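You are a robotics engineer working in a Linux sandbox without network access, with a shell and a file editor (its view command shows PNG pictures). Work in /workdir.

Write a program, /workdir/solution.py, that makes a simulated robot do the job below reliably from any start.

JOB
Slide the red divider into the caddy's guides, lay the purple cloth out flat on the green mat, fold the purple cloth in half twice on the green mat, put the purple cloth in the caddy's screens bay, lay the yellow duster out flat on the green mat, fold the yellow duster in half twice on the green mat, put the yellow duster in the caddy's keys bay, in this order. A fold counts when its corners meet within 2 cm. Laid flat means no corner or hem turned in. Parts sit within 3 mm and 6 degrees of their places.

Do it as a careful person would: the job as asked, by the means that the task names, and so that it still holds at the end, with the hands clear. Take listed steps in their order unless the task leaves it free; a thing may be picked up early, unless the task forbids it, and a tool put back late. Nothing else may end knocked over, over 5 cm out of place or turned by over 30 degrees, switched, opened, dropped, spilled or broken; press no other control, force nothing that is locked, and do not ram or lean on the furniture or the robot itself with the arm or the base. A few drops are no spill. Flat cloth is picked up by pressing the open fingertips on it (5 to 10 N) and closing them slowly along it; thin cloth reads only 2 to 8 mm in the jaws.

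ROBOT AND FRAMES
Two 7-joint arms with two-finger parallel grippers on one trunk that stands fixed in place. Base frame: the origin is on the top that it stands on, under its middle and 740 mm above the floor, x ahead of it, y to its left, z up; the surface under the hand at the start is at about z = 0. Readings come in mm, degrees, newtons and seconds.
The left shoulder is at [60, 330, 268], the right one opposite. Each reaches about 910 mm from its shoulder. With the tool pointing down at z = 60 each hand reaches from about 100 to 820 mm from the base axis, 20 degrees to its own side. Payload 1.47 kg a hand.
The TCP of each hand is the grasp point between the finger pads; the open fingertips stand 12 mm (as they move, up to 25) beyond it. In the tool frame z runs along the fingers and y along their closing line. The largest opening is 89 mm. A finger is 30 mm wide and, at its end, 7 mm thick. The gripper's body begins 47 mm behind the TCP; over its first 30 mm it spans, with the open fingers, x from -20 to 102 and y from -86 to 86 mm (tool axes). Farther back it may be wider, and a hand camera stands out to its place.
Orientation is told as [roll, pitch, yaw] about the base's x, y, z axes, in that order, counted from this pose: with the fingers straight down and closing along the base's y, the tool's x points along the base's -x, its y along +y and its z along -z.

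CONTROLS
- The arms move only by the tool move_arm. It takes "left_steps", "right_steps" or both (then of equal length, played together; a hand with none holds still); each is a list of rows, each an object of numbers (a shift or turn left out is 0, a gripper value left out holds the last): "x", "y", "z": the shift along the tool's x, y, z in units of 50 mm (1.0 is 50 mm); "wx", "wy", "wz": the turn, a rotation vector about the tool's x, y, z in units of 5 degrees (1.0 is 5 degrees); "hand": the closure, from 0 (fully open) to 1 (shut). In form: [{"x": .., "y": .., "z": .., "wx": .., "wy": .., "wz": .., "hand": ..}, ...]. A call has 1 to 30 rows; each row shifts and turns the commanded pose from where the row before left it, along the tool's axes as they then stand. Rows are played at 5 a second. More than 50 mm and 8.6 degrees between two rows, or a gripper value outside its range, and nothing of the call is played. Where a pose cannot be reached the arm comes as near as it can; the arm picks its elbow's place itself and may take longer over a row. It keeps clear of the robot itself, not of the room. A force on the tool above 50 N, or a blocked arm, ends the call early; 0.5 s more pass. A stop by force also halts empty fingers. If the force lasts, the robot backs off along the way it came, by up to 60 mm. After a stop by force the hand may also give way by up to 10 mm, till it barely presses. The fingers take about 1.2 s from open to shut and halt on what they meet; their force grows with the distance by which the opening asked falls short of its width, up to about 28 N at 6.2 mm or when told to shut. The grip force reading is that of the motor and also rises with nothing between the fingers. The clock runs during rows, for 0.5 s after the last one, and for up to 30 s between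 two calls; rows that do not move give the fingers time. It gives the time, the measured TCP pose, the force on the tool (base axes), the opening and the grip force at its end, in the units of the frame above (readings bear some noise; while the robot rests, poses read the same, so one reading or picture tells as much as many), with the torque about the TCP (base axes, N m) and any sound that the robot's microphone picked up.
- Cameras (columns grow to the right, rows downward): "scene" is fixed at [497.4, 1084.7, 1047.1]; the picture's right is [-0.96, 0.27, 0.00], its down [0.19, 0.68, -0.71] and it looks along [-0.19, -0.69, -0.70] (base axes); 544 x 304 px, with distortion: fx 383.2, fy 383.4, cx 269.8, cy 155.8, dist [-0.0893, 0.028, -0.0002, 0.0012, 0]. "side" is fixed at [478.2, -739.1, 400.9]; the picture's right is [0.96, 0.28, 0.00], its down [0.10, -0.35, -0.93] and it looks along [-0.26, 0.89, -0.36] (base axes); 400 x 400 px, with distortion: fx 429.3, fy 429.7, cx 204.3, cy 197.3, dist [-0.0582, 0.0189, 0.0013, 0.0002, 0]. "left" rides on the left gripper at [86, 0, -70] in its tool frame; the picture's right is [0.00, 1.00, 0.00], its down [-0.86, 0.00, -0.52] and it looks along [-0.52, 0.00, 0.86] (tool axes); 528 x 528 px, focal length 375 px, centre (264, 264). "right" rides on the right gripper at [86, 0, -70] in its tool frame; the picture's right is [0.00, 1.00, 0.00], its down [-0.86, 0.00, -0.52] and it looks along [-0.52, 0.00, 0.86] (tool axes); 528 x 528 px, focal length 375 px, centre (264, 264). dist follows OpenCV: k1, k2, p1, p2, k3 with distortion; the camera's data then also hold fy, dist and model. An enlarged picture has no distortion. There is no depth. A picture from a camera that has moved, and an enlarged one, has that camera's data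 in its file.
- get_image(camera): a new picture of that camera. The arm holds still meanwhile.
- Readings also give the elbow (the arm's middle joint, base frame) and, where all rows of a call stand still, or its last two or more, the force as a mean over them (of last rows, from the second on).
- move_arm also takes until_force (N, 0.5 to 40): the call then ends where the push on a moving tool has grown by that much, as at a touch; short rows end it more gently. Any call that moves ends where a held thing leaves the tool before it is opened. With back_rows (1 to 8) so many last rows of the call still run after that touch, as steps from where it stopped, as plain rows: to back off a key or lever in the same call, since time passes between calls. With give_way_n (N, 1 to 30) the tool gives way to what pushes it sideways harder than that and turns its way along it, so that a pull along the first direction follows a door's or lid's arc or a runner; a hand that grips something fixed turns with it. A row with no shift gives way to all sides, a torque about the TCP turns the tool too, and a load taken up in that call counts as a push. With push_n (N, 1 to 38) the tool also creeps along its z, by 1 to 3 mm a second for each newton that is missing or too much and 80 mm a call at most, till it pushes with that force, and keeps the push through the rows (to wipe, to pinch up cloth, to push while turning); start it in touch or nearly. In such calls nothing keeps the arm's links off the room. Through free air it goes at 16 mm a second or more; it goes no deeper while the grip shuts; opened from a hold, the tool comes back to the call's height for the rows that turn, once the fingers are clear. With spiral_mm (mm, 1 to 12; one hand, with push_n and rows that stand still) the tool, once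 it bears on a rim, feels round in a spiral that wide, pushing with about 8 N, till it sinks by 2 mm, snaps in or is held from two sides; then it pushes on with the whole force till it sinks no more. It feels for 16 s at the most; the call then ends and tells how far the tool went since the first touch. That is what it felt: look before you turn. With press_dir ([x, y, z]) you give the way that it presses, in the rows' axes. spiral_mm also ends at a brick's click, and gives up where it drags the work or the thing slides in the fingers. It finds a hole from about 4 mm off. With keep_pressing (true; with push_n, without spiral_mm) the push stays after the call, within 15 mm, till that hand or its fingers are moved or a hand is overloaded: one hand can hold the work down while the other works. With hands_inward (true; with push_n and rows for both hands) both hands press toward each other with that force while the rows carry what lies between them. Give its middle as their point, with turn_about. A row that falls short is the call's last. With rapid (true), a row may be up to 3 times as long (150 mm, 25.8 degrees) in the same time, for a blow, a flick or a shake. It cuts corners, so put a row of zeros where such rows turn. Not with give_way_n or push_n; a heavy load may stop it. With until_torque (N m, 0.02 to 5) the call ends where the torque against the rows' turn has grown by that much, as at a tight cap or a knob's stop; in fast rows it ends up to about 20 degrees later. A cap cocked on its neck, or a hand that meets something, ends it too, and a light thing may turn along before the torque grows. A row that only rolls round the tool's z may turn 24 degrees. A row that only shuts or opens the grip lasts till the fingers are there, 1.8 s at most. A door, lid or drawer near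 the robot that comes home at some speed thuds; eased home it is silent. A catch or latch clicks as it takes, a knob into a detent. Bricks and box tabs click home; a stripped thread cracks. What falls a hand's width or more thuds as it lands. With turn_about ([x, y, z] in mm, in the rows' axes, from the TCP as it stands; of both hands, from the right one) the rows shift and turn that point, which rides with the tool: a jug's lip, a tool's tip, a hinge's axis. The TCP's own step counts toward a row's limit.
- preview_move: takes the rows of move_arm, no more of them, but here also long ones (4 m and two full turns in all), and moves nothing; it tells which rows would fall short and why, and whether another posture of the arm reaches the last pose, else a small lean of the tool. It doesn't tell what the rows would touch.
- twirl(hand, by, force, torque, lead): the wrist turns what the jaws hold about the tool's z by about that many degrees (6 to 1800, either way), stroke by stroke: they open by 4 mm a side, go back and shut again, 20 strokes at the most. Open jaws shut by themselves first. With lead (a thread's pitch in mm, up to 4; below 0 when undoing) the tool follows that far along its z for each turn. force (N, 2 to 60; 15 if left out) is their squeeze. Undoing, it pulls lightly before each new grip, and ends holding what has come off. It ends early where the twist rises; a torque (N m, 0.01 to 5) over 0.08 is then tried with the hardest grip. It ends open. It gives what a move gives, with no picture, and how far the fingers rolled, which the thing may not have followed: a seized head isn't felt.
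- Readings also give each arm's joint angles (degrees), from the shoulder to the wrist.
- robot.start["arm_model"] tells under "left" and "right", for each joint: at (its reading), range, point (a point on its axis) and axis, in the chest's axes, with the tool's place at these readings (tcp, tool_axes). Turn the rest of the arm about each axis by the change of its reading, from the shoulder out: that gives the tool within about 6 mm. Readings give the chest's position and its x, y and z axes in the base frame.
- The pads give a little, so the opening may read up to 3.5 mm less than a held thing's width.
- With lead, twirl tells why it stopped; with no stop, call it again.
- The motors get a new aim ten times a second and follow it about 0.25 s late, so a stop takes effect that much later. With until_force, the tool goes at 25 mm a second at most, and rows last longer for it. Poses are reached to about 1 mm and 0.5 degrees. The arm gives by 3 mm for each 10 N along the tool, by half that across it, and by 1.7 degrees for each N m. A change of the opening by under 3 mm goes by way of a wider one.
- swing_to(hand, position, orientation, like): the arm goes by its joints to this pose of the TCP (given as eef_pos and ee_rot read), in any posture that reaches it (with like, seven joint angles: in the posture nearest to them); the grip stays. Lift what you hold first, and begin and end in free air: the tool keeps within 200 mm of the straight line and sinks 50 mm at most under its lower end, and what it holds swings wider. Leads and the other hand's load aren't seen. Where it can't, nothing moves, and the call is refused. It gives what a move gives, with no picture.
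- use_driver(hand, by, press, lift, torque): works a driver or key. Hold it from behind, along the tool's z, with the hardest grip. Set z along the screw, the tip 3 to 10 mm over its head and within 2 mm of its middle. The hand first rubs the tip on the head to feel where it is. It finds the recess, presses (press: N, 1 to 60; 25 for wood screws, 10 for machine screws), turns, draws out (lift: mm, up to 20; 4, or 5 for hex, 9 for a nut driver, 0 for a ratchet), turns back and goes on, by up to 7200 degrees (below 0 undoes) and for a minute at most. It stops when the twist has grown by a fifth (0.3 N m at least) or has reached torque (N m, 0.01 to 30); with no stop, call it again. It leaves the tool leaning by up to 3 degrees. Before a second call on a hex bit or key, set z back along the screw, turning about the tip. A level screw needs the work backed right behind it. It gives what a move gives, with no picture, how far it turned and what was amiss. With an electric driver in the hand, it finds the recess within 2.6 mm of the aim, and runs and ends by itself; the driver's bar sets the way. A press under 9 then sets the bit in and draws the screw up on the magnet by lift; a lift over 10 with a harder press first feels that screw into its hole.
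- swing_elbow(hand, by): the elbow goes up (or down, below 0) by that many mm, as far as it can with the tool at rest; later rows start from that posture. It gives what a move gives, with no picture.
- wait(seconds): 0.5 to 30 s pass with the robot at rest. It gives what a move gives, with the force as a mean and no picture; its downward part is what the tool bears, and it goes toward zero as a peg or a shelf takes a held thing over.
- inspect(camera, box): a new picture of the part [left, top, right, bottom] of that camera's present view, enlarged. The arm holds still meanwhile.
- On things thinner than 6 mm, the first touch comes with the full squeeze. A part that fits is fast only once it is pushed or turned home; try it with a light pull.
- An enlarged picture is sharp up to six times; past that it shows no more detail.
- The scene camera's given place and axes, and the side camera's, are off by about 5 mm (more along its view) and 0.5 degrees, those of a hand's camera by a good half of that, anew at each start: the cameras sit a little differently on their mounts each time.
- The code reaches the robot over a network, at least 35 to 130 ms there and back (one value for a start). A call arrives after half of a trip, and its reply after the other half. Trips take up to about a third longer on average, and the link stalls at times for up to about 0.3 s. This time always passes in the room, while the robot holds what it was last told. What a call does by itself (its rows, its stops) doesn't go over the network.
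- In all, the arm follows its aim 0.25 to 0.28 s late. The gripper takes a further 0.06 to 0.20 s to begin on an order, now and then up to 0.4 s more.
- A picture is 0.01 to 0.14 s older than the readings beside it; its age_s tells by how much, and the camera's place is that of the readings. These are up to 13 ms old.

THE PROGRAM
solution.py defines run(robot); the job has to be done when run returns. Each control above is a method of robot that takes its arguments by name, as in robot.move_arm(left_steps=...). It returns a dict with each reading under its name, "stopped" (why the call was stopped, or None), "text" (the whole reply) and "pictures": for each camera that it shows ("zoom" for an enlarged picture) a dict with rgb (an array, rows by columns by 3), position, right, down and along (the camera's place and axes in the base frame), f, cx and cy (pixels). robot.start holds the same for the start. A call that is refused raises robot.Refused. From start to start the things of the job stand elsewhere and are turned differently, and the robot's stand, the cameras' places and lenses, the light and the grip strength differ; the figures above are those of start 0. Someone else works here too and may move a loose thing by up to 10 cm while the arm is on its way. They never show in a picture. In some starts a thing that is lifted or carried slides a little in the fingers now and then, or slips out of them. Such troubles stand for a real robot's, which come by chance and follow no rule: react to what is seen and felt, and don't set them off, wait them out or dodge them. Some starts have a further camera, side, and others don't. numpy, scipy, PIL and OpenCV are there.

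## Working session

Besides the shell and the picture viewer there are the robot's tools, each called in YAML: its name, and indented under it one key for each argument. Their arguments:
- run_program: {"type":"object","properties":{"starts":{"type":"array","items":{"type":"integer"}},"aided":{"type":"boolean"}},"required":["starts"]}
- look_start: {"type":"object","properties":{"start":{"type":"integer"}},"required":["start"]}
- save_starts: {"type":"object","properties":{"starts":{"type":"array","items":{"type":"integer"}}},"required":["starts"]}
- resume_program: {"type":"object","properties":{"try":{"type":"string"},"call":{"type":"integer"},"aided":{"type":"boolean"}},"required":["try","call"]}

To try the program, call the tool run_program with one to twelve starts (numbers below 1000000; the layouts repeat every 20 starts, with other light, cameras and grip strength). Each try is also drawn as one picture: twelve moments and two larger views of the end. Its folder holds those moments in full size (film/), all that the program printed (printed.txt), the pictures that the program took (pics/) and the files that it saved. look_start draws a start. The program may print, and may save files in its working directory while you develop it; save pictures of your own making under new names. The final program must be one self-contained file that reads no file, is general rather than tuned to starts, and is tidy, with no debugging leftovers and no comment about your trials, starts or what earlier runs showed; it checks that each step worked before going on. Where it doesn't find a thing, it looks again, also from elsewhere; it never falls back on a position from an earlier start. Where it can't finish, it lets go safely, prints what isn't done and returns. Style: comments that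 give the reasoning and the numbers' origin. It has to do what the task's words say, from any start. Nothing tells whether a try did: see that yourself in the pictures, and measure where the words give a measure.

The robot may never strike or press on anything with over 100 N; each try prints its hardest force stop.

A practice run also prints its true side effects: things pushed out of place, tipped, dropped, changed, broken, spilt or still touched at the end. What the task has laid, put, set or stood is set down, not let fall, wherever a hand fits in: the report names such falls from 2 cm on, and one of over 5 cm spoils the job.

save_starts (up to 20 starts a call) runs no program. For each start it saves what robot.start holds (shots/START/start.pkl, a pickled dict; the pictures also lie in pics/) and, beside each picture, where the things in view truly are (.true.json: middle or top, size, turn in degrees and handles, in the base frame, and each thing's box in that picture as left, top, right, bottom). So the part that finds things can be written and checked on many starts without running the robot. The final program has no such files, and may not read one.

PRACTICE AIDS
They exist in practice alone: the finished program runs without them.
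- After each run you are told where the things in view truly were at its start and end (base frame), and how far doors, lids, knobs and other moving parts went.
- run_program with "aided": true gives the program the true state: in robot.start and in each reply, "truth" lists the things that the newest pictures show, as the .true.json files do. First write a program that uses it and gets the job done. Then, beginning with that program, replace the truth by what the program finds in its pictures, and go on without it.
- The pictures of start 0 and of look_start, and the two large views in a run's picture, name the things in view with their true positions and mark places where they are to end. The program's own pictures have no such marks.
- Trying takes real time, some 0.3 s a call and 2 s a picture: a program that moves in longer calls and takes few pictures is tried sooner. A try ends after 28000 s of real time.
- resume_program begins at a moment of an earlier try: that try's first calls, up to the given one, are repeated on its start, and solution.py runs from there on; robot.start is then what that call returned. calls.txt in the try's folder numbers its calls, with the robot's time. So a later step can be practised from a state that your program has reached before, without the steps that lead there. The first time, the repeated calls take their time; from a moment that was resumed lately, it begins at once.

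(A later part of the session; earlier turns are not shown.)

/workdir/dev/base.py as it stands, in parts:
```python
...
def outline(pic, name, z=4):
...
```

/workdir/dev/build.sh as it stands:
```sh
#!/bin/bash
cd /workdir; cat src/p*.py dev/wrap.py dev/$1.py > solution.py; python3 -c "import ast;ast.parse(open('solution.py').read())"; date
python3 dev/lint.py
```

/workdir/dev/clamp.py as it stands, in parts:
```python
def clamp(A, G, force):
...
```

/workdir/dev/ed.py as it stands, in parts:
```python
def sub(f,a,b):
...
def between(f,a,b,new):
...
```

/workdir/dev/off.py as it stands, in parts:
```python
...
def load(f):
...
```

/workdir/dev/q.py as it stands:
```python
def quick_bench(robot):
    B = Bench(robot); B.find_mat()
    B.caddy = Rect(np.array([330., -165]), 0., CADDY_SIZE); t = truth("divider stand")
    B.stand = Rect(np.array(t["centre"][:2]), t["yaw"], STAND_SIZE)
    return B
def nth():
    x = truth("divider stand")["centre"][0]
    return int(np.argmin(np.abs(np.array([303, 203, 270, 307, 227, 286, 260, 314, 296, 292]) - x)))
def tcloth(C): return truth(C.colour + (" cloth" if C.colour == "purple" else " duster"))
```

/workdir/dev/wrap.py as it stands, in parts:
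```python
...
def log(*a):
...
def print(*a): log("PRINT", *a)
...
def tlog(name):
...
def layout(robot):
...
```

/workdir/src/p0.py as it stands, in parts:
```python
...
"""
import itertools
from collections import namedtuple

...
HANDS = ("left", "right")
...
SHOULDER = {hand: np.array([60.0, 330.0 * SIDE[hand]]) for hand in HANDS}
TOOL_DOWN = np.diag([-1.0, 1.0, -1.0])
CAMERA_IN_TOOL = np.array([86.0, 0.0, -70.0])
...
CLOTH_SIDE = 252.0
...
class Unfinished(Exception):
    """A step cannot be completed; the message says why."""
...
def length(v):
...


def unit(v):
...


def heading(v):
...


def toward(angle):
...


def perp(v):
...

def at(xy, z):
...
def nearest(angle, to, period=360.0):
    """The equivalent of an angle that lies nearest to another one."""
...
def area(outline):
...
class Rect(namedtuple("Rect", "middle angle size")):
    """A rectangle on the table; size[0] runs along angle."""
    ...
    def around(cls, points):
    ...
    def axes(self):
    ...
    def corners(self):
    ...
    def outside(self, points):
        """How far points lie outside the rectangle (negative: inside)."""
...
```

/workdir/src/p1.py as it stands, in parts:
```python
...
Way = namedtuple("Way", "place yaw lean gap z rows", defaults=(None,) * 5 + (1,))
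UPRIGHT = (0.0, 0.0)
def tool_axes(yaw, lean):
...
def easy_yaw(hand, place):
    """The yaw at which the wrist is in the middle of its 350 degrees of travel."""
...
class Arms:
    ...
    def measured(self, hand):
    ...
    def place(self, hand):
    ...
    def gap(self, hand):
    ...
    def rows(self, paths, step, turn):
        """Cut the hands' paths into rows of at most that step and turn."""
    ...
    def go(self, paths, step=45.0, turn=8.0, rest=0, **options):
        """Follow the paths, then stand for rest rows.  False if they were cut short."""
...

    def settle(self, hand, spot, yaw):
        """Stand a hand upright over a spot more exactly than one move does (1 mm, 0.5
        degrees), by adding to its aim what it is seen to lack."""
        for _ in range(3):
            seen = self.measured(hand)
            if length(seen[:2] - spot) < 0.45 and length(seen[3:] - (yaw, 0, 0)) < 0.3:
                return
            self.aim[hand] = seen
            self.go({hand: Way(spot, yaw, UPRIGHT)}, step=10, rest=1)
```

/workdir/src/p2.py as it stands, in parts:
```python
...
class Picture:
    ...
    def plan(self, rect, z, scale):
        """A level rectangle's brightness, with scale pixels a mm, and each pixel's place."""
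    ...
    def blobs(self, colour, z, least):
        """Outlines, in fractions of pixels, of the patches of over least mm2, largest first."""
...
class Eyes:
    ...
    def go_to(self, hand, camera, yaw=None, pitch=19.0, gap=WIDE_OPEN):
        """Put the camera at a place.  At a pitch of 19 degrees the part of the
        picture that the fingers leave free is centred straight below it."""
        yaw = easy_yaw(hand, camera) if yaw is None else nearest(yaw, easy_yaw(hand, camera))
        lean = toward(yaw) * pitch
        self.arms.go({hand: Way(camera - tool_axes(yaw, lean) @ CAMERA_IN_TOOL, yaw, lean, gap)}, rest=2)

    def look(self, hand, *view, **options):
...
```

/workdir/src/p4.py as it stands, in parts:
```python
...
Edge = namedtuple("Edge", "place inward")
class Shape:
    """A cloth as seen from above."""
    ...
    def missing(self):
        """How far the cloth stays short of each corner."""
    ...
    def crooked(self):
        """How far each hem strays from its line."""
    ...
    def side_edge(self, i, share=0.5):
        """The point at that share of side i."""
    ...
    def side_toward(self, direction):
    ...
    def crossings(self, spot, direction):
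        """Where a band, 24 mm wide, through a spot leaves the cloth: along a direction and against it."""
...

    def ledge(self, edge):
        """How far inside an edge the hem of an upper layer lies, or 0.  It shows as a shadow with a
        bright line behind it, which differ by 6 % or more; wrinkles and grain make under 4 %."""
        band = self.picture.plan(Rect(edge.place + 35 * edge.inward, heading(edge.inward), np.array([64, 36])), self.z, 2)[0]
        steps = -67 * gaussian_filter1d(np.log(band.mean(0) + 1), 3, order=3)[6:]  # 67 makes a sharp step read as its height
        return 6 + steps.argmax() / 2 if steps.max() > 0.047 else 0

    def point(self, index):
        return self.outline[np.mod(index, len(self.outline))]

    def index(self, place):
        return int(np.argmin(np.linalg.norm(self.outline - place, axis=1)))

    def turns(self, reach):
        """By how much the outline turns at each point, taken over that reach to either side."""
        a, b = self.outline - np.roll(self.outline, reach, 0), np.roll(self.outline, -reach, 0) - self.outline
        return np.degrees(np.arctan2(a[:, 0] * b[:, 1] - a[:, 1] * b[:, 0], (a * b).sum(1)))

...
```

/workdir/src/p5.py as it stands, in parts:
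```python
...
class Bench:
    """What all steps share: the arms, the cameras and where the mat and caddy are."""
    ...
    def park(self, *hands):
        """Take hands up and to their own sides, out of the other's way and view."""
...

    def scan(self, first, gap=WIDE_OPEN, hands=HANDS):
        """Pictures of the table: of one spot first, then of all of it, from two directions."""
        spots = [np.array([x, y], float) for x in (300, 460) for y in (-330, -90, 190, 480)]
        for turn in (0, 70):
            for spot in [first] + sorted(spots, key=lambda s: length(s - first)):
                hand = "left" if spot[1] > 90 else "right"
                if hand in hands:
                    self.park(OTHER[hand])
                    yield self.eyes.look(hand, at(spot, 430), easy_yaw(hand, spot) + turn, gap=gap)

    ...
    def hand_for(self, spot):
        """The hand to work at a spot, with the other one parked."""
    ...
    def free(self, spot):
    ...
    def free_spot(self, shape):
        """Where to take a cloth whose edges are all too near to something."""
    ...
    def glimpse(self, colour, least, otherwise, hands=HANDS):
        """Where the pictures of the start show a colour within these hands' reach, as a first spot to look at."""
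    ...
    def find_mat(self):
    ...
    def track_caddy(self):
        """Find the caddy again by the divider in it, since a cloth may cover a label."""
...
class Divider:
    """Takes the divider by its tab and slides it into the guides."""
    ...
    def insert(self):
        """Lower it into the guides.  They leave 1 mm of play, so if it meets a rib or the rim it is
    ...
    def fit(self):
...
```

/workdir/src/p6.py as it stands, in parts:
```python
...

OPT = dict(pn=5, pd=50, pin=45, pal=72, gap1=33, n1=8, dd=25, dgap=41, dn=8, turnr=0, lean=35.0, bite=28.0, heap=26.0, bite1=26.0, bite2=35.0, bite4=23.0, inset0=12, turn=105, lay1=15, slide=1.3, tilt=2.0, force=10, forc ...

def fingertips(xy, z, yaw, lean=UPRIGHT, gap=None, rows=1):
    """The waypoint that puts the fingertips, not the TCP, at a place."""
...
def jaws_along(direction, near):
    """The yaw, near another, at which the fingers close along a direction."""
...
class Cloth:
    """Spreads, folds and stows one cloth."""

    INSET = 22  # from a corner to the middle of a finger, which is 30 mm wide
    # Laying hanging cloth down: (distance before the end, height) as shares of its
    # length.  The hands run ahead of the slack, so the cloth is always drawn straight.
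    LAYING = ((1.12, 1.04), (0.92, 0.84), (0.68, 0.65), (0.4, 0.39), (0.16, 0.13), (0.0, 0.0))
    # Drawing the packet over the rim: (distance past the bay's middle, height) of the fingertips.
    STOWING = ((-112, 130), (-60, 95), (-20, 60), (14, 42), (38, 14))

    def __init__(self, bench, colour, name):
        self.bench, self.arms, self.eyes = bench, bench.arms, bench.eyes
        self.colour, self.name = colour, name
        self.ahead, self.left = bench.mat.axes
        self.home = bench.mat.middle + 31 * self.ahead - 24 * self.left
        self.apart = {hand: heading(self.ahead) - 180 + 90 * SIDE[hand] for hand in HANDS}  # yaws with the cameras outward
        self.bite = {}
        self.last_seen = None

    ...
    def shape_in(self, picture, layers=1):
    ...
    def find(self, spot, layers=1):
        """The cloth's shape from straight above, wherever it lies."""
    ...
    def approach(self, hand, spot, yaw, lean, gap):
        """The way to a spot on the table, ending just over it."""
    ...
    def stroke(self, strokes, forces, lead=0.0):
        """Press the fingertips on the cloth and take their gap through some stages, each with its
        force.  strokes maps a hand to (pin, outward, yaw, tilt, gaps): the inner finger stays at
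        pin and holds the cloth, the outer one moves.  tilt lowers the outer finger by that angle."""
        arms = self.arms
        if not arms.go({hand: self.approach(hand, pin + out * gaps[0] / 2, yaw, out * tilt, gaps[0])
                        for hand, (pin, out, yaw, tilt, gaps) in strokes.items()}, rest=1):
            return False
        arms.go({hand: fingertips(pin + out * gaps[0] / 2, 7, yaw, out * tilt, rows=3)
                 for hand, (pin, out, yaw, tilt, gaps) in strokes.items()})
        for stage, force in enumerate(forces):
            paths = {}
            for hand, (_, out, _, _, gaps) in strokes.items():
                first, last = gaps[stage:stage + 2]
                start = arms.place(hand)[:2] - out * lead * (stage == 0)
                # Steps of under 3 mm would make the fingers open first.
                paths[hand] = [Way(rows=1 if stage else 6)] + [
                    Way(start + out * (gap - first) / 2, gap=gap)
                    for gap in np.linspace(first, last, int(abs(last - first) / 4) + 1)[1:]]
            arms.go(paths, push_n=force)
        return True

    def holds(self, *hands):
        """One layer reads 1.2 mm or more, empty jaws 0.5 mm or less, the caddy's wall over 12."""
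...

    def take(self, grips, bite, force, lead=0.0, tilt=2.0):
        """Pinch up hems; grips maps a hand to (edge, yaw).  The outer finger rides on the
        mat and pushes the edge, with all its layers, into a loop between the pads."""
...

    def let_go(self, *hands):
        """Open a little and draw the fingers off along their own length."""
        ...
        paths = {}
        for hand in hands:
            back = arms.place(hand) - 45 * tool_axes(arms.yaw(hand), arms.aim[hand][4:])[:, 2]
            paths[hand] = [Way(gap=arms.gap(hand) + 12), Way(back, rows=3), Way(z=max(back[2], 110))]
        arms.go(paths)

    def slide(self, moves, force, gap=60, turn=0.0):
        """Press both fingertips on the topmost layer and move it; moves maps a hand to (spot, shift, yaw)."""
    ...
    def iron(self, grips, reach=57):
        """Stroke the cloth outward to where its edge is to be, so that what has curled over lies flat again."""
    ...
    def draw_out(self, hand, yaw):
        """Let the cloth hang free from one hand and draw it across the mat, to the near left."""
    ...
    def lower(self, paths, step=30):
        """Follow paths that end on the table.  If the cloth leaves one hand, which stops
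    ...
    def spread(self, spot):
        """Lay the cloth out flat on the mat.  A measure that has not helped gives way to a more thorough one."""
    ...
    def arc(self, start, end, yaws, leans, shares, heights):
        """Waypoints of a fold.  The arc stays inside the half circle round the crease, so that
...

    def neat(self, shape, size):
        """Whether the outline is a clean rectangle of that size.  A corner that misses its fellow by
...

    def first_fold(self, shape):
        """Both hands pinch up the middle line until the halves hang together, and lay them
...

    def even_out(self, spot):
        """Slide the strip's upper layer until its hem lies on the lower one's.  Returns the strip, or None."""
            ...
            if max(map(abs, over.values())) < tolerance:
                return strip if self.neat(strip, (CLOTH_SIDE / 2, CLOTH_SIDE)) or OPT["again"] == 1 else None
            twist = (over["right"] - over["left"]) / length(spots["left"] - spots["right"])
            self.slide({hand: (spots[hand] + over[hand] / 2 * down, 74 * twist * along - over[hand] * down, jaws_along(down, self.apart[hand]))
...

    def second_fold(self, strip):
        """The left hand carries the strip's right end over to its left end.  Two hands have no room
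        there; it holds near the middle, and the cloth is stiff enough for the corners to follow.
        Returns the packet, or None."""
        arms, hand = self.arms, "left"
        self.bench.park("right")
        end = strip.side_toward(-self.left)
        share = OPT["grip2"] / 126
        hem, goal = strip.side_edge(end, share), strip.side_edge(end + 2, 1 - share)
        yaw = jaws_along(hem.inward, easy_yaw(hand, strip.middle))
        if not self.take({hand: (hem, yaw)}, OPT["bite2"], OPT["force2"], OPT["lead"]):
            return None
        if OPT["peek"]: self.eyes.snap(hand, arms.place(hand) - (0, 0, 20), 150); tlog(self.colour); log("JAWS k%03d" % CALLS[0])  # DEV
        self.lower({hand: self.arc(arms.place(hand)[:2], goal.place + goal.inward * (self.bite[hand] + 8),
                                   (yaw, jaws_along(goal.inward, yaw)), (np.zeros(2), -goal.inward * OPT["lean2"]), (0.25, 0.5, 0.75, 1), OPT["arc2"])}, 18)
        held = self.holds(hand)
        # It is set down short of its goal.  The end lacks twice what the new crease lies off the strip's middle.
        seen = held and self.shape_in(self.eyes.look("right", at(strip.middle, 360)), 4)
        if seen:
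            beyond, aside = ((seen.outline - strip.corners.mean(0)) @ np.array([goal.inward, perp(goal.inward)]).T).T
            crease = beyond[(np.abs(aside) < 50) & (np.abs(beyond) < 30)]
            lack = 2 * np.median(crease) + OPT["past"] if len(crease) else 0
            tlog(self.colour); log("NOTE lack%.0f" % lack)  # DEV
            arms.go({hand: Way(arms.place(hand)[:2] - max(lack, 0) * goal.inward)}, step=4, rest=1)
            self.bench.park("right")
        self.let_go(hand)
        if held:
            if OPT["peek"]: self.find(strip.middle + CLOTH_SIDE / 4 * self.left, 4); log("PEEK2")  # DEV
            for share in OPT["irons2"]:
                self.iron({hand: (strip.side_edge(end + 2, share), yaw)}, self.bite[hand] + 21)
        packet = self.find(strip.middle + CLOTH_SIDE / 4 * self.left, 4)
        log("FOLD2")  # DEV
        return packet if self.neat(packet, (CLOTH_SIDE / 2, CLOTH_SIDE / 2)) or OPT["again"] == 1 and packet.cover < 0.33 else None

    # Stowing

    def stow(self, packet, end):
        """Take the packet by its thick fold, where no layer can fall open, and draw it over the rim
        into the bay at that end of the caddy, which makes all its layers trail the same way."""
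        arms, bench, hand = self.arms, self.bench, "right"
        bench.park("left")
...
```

```bash
cd /workdir && cat dev/ed.py && cat > /tmp/e.py <<'EOF'
exec(open('dev/ed.py').read())
between('src/p4.py','    def ledge(self, edge):','    def point(self, index):','''    def ledge(self, edge):
        """How far inside an edge the hem of an upper layer lies, or 0.  It shows as a shadow with a
        bright line behind it, which differ by 7 % or more; wrinkles and grain make under 5 %."""
        bands = [Rect(edge.place + 35 * toward(angle), angle, np.array([64, 36])) for angle in heading(edge.inward) + np.arange(-12, 13, 4)]
        profiles = [self.picture.plan(band, self.z, 2)[0].mean(0) for band in bands]
        # 67 makes a sharp step read as its height.
        steps = (-67 * gaussian_filter1d(np.log1p(profiles), 3, order=3)).max(0)[6:]
        log("LEDGE %.3f" % steps.max(), 6 + steps.argmax() / 2)  # DEV
        return 6 + steps.argmax() / 2 if steps.max() > 0.055 else 0

    def misfit(self):
        """About how far the corners of a cloth folded twice are apart: layers that lie askew
        make the rectangle around it larger and leave a part of that rectangle bare."""
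        size, side = Rect.around(self.outline).size, CLOTH_SIDE / 2
        return np.abs(size - side).max() + (size.prod() - area(self.outline)) / side

''')
sub('src/p1.py','''    def settle(self, hand, spot, yaw):''','''    def travel(self, hand, path):
        """Go to a pose in free air.  An arm whose posture bars the way is swung back to that of the start."""
        if self.go({hand: path}, rest=2) or self.go({hand: path[-1]}, rest=2):
            return
        goal = self.rows({hand: path[-1]}, 45, 8)[1][hand]
        if length(goal[:3] - self.place(hand)) > 30:
            turn = Rotation.from_matrix(tool_axes(goal[3], goal[4:]) @ TOOL_DOWN).as_euler("xyz", degrees=True)
            log("NOTE swing")  # DEV
            with contextlib.suppress(self.robot.Refused):
                self.reply = self.robot.swing_to(hand=hand, position=goal[:3].tolist(), orientation=turn.tolist(),
                                                 like=[float(a) for a in self.robot.start[hand + "_joint angles"]])
            self.aim[hand] = self.measured(hand)

    def settle(self, hand, spot, yaw):''')
sub('src/p0.py','import itertools\n','import contextlib\nimport itertools\n')
sub('src/p2.py','''self.arms.go({hand: Way(camera - tool_axes(yaw, lean) @ CAMERA_IN_TOOL, yaw, lean, gap)}, rest=2)''','''self.arms.travel(hand, [Way(camera - tool_axes(yaw, lean) @ CAMERA_IN_TOOL, yaw, lean, gap)])''')
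between('src/p5.py','''        paths = {}
        for hand in hands:
            now = self.arms.place(hand)''','    def scan(','''        for hand in hands:
            now, spot = self.arms.place(hand), at(SHOULDER[hand] + (290, 190), 260)
            if length(now - spot) > 15:
                self.arms.travel(hand, [Way(z=max(now[2], 130)), Way(spot, easy_yaw(hand, spot), UPRIGHT)])

''')
f='src/p6.py'
sub(f,'''        if not arms.go({hand: self.approach(hand, pin + out * gaps[0] / 2, yaw, out * tilt, gaps[0])
                        for hand, (pin, out, yaw, tilt, gaps) in strokes.items()}, rest=1):
            return False
''','''        paths = {hand: self.approach(hand, pin + out * gaps[0] / 2, yaw, out * tilt, gaps[0])
                 for hand, (pin, out, yaw, tilt, gaps) in strokes.items()}
        if not (arms.go(paths, rest=1) or arms.go({hand: path[-1] for hand, path in paths.items()}, rest=1)):
            return False
''')
between(f,'    def take(self, grips','    def let_go(self, *hands):','''    def clamp(self, grips, bite, force, lead=0.0):
        """Pinch up hems; grips maps a hand to (edge, yaw).  The outer finger, lowered by 2 degrees, rides
        on the mat and pushes the edge, with all its layers, into a loop between the pads.  An edge with
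        no way inward stands for a ridge in the topmost layer, on which both fingers close alike."""
        arms = self.arms
        if not self.stroke({hand: (edge.place + edge.inward * bite, -edge.inward, yaw, 2, (bite + 8, bite / 2, 0))
                            for hand, (edge, yaw) in grips.items()}, (force, 6), lead):
            return False
        arms.go({hand: Way(arms.place(hand) + at(2 * edge.inward, 12), gap=0) for hand, (edge, _) in grips.items()}, step=7, rest=1)
        log("TAKE", bite, {h: arms.gap(h) for h in grips})  # DEV
        return True

    def take(self, grips, bite, force):
        """Clamp a single layer, again where the jaws stay empty or cloth that lies crosswise props them open."""
        for depth, thickest in ((bite, 6), (bite + 8, 6), (bite + 3, 12)):
            if not self.clamp(grips, depth, force):
                break
            grips = {hand: grip for hand, grip in grips.items() if not self.holds(hand) or self.arms.gap(hand) > thickest}
            if not grips:
                return True
            self.let_go(*grips)
        return False

''')
sub(f,'        self.bite = {}\n','')
between(f,'    def neat(self','    def first_fold(','')
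sub(f,'''                return strip if self.neat(strip, (CLOTH_SIDE / 2, CLOTH_SIDE)) or OPT["again"] == 1 else None
''','''                log("NOTE miss%.0f,%.0f" % (strip.missing().max(), strip.crooked().max()))  # DEV
                return strip if max(*strip.missing(), *strip.crooked()) < 16 else None
''')
s=open(f).read()
s=s[:s.index('    def second_fold(')]+'''    def second_fold(self, strip):
        """The left hand carries the strip's right end over to its left end.  Two hands have no room
        there; it holds near the middle, and the cloth is stiff enough for the corners to follow.
        Returns the packet, or None."""
        arms, hand, bite = self.arms, "left", OPT["bite2"]
        for share in (0.38, 0.48, 0.3, 0.42):
            self.bench.park("right")
            end = strip.side_toward(-self.left)
            hem, goal = strip.side_edge(end, share), strip.side_edge(end + 2, 1 - share)
            yaw = jaws_along(hem.inward, easy_yaw(hand, strip.middle))
            # Both layers read 2 to 6 mm; jaws that are propped open wider hold the upper one alone.
            if self.clamp({hand: (hem, yaw)}, bite, 10, OPT["lead"]) and 1.7 < arms.gap(hand) < 6.5:
                if not OPT.pop("reject2", 0):  # DEV
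                    break
            self.let_go(hand)
            self.iron({hand: (hem, yaw)}, bite + 30)
            strip = self.even_out(strip.middle)
            if not strip:
                return None
        else:
            return None
        self.lower({hand: self.arc(arms.place(hand)[:2], goal.place + goal.inward * (bite + 8),
                                   (yaw, jaws_along(goal.inward, yaw)), (np.zeros(2), -goal.inward * OPT["lean2"]), (0.25, 0.5, 0.75, 1), OPT["arc2"])}, 18)
        held = self.holds(hand)
        # It is set down short of its goal.  The end lacks twice what the new crease lies off the strip's middle.
        seen = held and self.shape_in(self.eyes.look("right", at(strip.middle, 360)), 4)
        if seen:
            beyond, aside = ((seen.outline - strip.corners.mean(0)) @ np.array([goal.inward, perp(goal.inward)]).T).T
            crease = beyond[(np.abs(aside) < 50) & (np.abs(beyond) < 30)]
            lack = 2 * np.median(crease) + OPT["past"] if len(crease) else 0
            tlog(self.colour); log("NOTE lack%.0f" % lack)  # DEV
            arms.go({hand: Way(arms.place(hand)[:2] - max(lack, 0) * goal.inward)}, step=4, rest=1)
            self.bench.park("right")
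        self.let_go(hand)
        if held:
            for share in OPT["irons2"]:
                self.iron({hand: (strip.side_edge(end + 2, share), yaw)}, bite + 21)
        packet = self.find(strip.middle + CLOTH_SIDE / 4 * self.left, 4)
        log("FOLD2"); log("NOTE m%.0f" % packet.misfit())  # DEV
        return packet

    def shake_out(self):
        """Undo the folds: pinch up the topmost layer alone, near its free corner, and draw the cloth out by it."""
        self.bench.park(*HANDS)
        shape = self.find(self.last_seen)
        if shape.cover < 0.7:
            corner = shape.outline[np.argmax(shape.outline @ (self.left - self.ahead))]
            inward = unit(shape.point(shape.index(corner) + np.array([-50, 50])).mean(0) - corner)
            spot = corner + 34 * inward
            if not self.bench.free(spot):
                spot = self.bench.free_spot(shape).place
            hand = self.bench.hand_for(spot)
            log("NOTE shake")  # DEV
            if self.take({hand: (Edge(spot, np.zeros(2)), jaws_along(perp(inward), easy_yaw(hand, spot)))}, 27, 8):
                self.arms.go({hand: Way(z=220)}, step=20)
                self.draw_out(hand, self.apart[hand])
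            self.let_go(hand)

    # Stowing

    def stow(self, packet, end):
        """Take the packet by its thick fold, where no layer can fall open, and draw it over the rim
        into the bay at that end of the caddy, which makes all its layers trail the same way.
        Returns the packet if it lies in the bay."""
        arms, bench, hand, share = self.arms, self.bench, "right", OPT["share4"]
        # Bending the fold upright draws the top layer back, so the fingers first lead it forward by as much.
        for bite, lead in ((OPT["bite4"], OPT["lead4"]), (25, 4), (23, 2), (28, 2)):
            bench.park("left")
            edge = packet.side_edge(packet.side_toward(-self.left), share)
            # From the outer end of the caddy the camera has the divider in view.
            yaw = nearest(jaws_along(edge.inward, heading(-end * bench.caddy.axes[0])), easy_yaw(hand, packet.middle))
            # All four layers read 2.8 mm or more; the outer two alone, 2.1 or less.
            if self.clamp({hand: (edge, yaw)}, bite, 10, lead) and 2.4 < arms.gap(hand) < 7.5:
                if not OPT.pop("reject4", 0):  # DEV
                    break
            self.let_go(hand)
            packet = self.find(packet.middle, 4)
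            log("FOLD2"); log("NOTE m%.0f" % packet.misfit())  # DEV
        else:
            return None
        start = arms.place(hand)[:2]
        arms.go({hand: [fingertips(start + edge.inward * s, z, yaw) for s, z in ((10, 50), (35, 95), (40, 170))]}, step=20)
        for _ in range(3):
            bay = bench.bay(end)
            way = toward(nearest(bay.angle + 90, heading(-edge.inward), 180))
            yaw = jaws_along(way, yaw)
            arms.go({hand: fingertips(bay.middle - way * 115, 170, yaw)}, step=30, rest=2)
            if not bench.track_caddy():
                self.lower({hand: [fingertips(self.home + way * s, z, yaw) for s, z in self.STOWING]}, 12)
                self.let_go(hand)
                raise Unfinished("the caddy is not to be seen")
            tlog(self.colour); log("HANG")  # DEV
            if length(bench.bay(end).corners - bay.corners) < 16:
                break
        bay = bench.bay(end)
        if self.holds(hand):
            middle = bay.middle + (share - 0.5) * CLOTH_SIDE / 2 * perp(way)
            self.lower({hand: [fingertips(middle + way * s, z, yaw) for s, z in self.STOWING]}, 12)
        self.let_go(hand)
        packet = self.find(bay.middle, 4)
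        log("STOWED", bay.outside(packet.outline).max()); log("NOTE m%.0f out%.0f" % (packet.misfit(), bay.outside(packet.outline).max()))  # DEV
        return packet if bay.outside(packet.outline).max() < 0 else None

    def put_away(self, end):
        """Spread, fold and stow the cloth; whatever goes wrong, it is spread anew.  Since each
        round leaves creases, less is asked of the later ones."""
        spot = self.bench.glimpse(self.colour, 4000, self.home)
        for tolerance in (19, 22, 25, 30)[:OPT["again"]]:
            strip = self.first_fold(self.spread(spot))
            packet = strip and self.second_fold(strip)
            if packet and packet.misfit() < tolerance and not OPT.pop("rejectF", 0):
                packet = self.stow(packet, end)
                if packet and packet.misfit() < tolerance + 3 and not OPT.pop("rejectS", 0):
                    return
            log("AGAIN")  # DEV
            self.shake_out()
            spot = self.home
        raise Unfinished(f"the {self.name} does not stay folded")
'''
s=s.replace('(14, 42), (38, 14))','(18, 42), (46, 14))').replace('past=14','past=10').replace('bite4=23.0','bite4=21.0, share4=0.42').replace('lead4=2','lead4=12')
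open(f,'w').write(s)
EOF
python3 /tmp/e.py
cat > dev/lg.py <<'EOF'
import sys; sys.path.insert(0,'/workdir/dev')
import stages; from stages import *
out=[]
def lg(*a):
    if a[0].startswith('LEDGE'): out.append((float(a[0][6:]),a[1]))
stages.log=lg
res=[]
for run in sys.argv[1:]:
  for d in sorted(glob.glob('/workdir/runs/%s_*'%run),key=lambda d:int(d.split('start')[1])):
    c=None;o=None
    for l in open(d+'/log.txt'):
        if 'TRUTH' in l and '[[' in l: c=np.array(eval(re.search(r"\[\[.*\]\]",l).group(0)))
        m=re.match(r"SHAPE (k\d+) cover",l)
        if m: k=m.group(1)
        if l.startswith('GRIP1'): m=c.mean(0); o=[int(np.argmax((c-m)[:,:2]@v)) for v in ((-1,1),(1,1),(-1,-1),(1,-1))]
        if l.startswith('FOLD1') and o:
            p=load(d+'/'+k+'.pkl')
            sh=max([Shape(p,b[0],6) for col in ('yellow','purple') for b in [p.blobs(col,6,4000)] if b],key=lambda s:s.cover)
            if sh.cover>0.7: continue
            far=sh.side_edge(sh.side_toward(np.array([1,0])))
            mid=sh.crossings(far.place+74*far.inward,perp(far.inward)).mean(0)
            for s,t in ((1,c[o][0]-c[o][1]),(-1,c[o][2]-c[o][3])):
                hem,fold=sh.crossings(mid-s*94*perp(far.inward),far.inward); sh.ledge(Edge(hem,-far.inward))
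                res.append((t[0],*out[-1]))
print('short',sorted((int(1000*b),int(a),int(c)) for a,b,c in res if a>12)[:14])
print('other',sorted((int(1000*b),int(a),int(c)) for a,b,c in res if a<=12 and c>9)[-14:])
EOF
python3 dev/lg.py 063 064 068
```

```text
def sub(f,a,b):
    s=open(f).read(); assert s.count(a)==1,(f,a,s.count(a)); open(f,'w').write(s.replace(a,b))
def between(f,a,b,new):
    s=open(f).read(); i=s.index(a); j=s.index(b,i) if b else len(s); open(f,'w').write(s[:i]+new+s[j:])
short [(62, 30, 24), (80, 20, 19), (88, 27, 22), (100, 24, 24), (100, 26, 23), (101, 29, 24), (127, 27, 26), (128, 27, 25), (136, 28, 26), (149, 27, 24), (159, 50, 37), (161, 42, 37), (187, 32, 22), (195, 29, 24)]
other [(26, 0, 49), (26, 1, 50), (26, 5, 36), (27, -2, 47), (27, 1, 49), (29, -8, 12), (30, 3, 10), (31, -44, 45), (33, 3, 14), (33, 5, 12), (35, 0, 11), (36, 2, 11), (37, -7, 10), (84, 11, 9)]
```

```bash
cd /workdir && sed -i 's/steps.max() > 0.055/steps.max() > 0.048/; s/differ by 7 % or more; wrinkles and grain make under 5 %/differ by 6 % or more; wrinkles and grain make under 4 %/' src/p4.py && cat > dev/b11.py <<'EOF'
def dev_run(robot):
    n = layout(robot) % 12
    B = Bench(robot); B.find_mat(); Divider(B).fit()
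    colour, end = ("yellow", 1) if n < 6 else ("purple", -1)
    o = [dict(reject2=1), dict(reject2=1, share4=0.33), dict(reject4=1), dict(rejectF=1), dict(rejectS=1), dict(lead4=15, share4=0.5)][n % 6]
    OPT.update(o, tries=12, peek=0, again=2); log("OPT", *o.items())
    Cloth(B, colour, colour).put_away(end); log("DONE"); B.park(*HANDS)
EOF
cat dev/q.py dev/b11.py > dev/d5.py; dev/build.sh d5
```

```text
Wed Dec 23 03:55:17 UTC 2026
attr? suppress 236
attr? swing_to 237
attr? from_matrix 480
attr? from_matrix 234
attr? from_matrix 186
unused ['quick_bench', 'nth', 'tcloth']
opt {'force2', 'grip2', 'arc', 'tilt', 'smfirst', 'taut', 'flip'}
```

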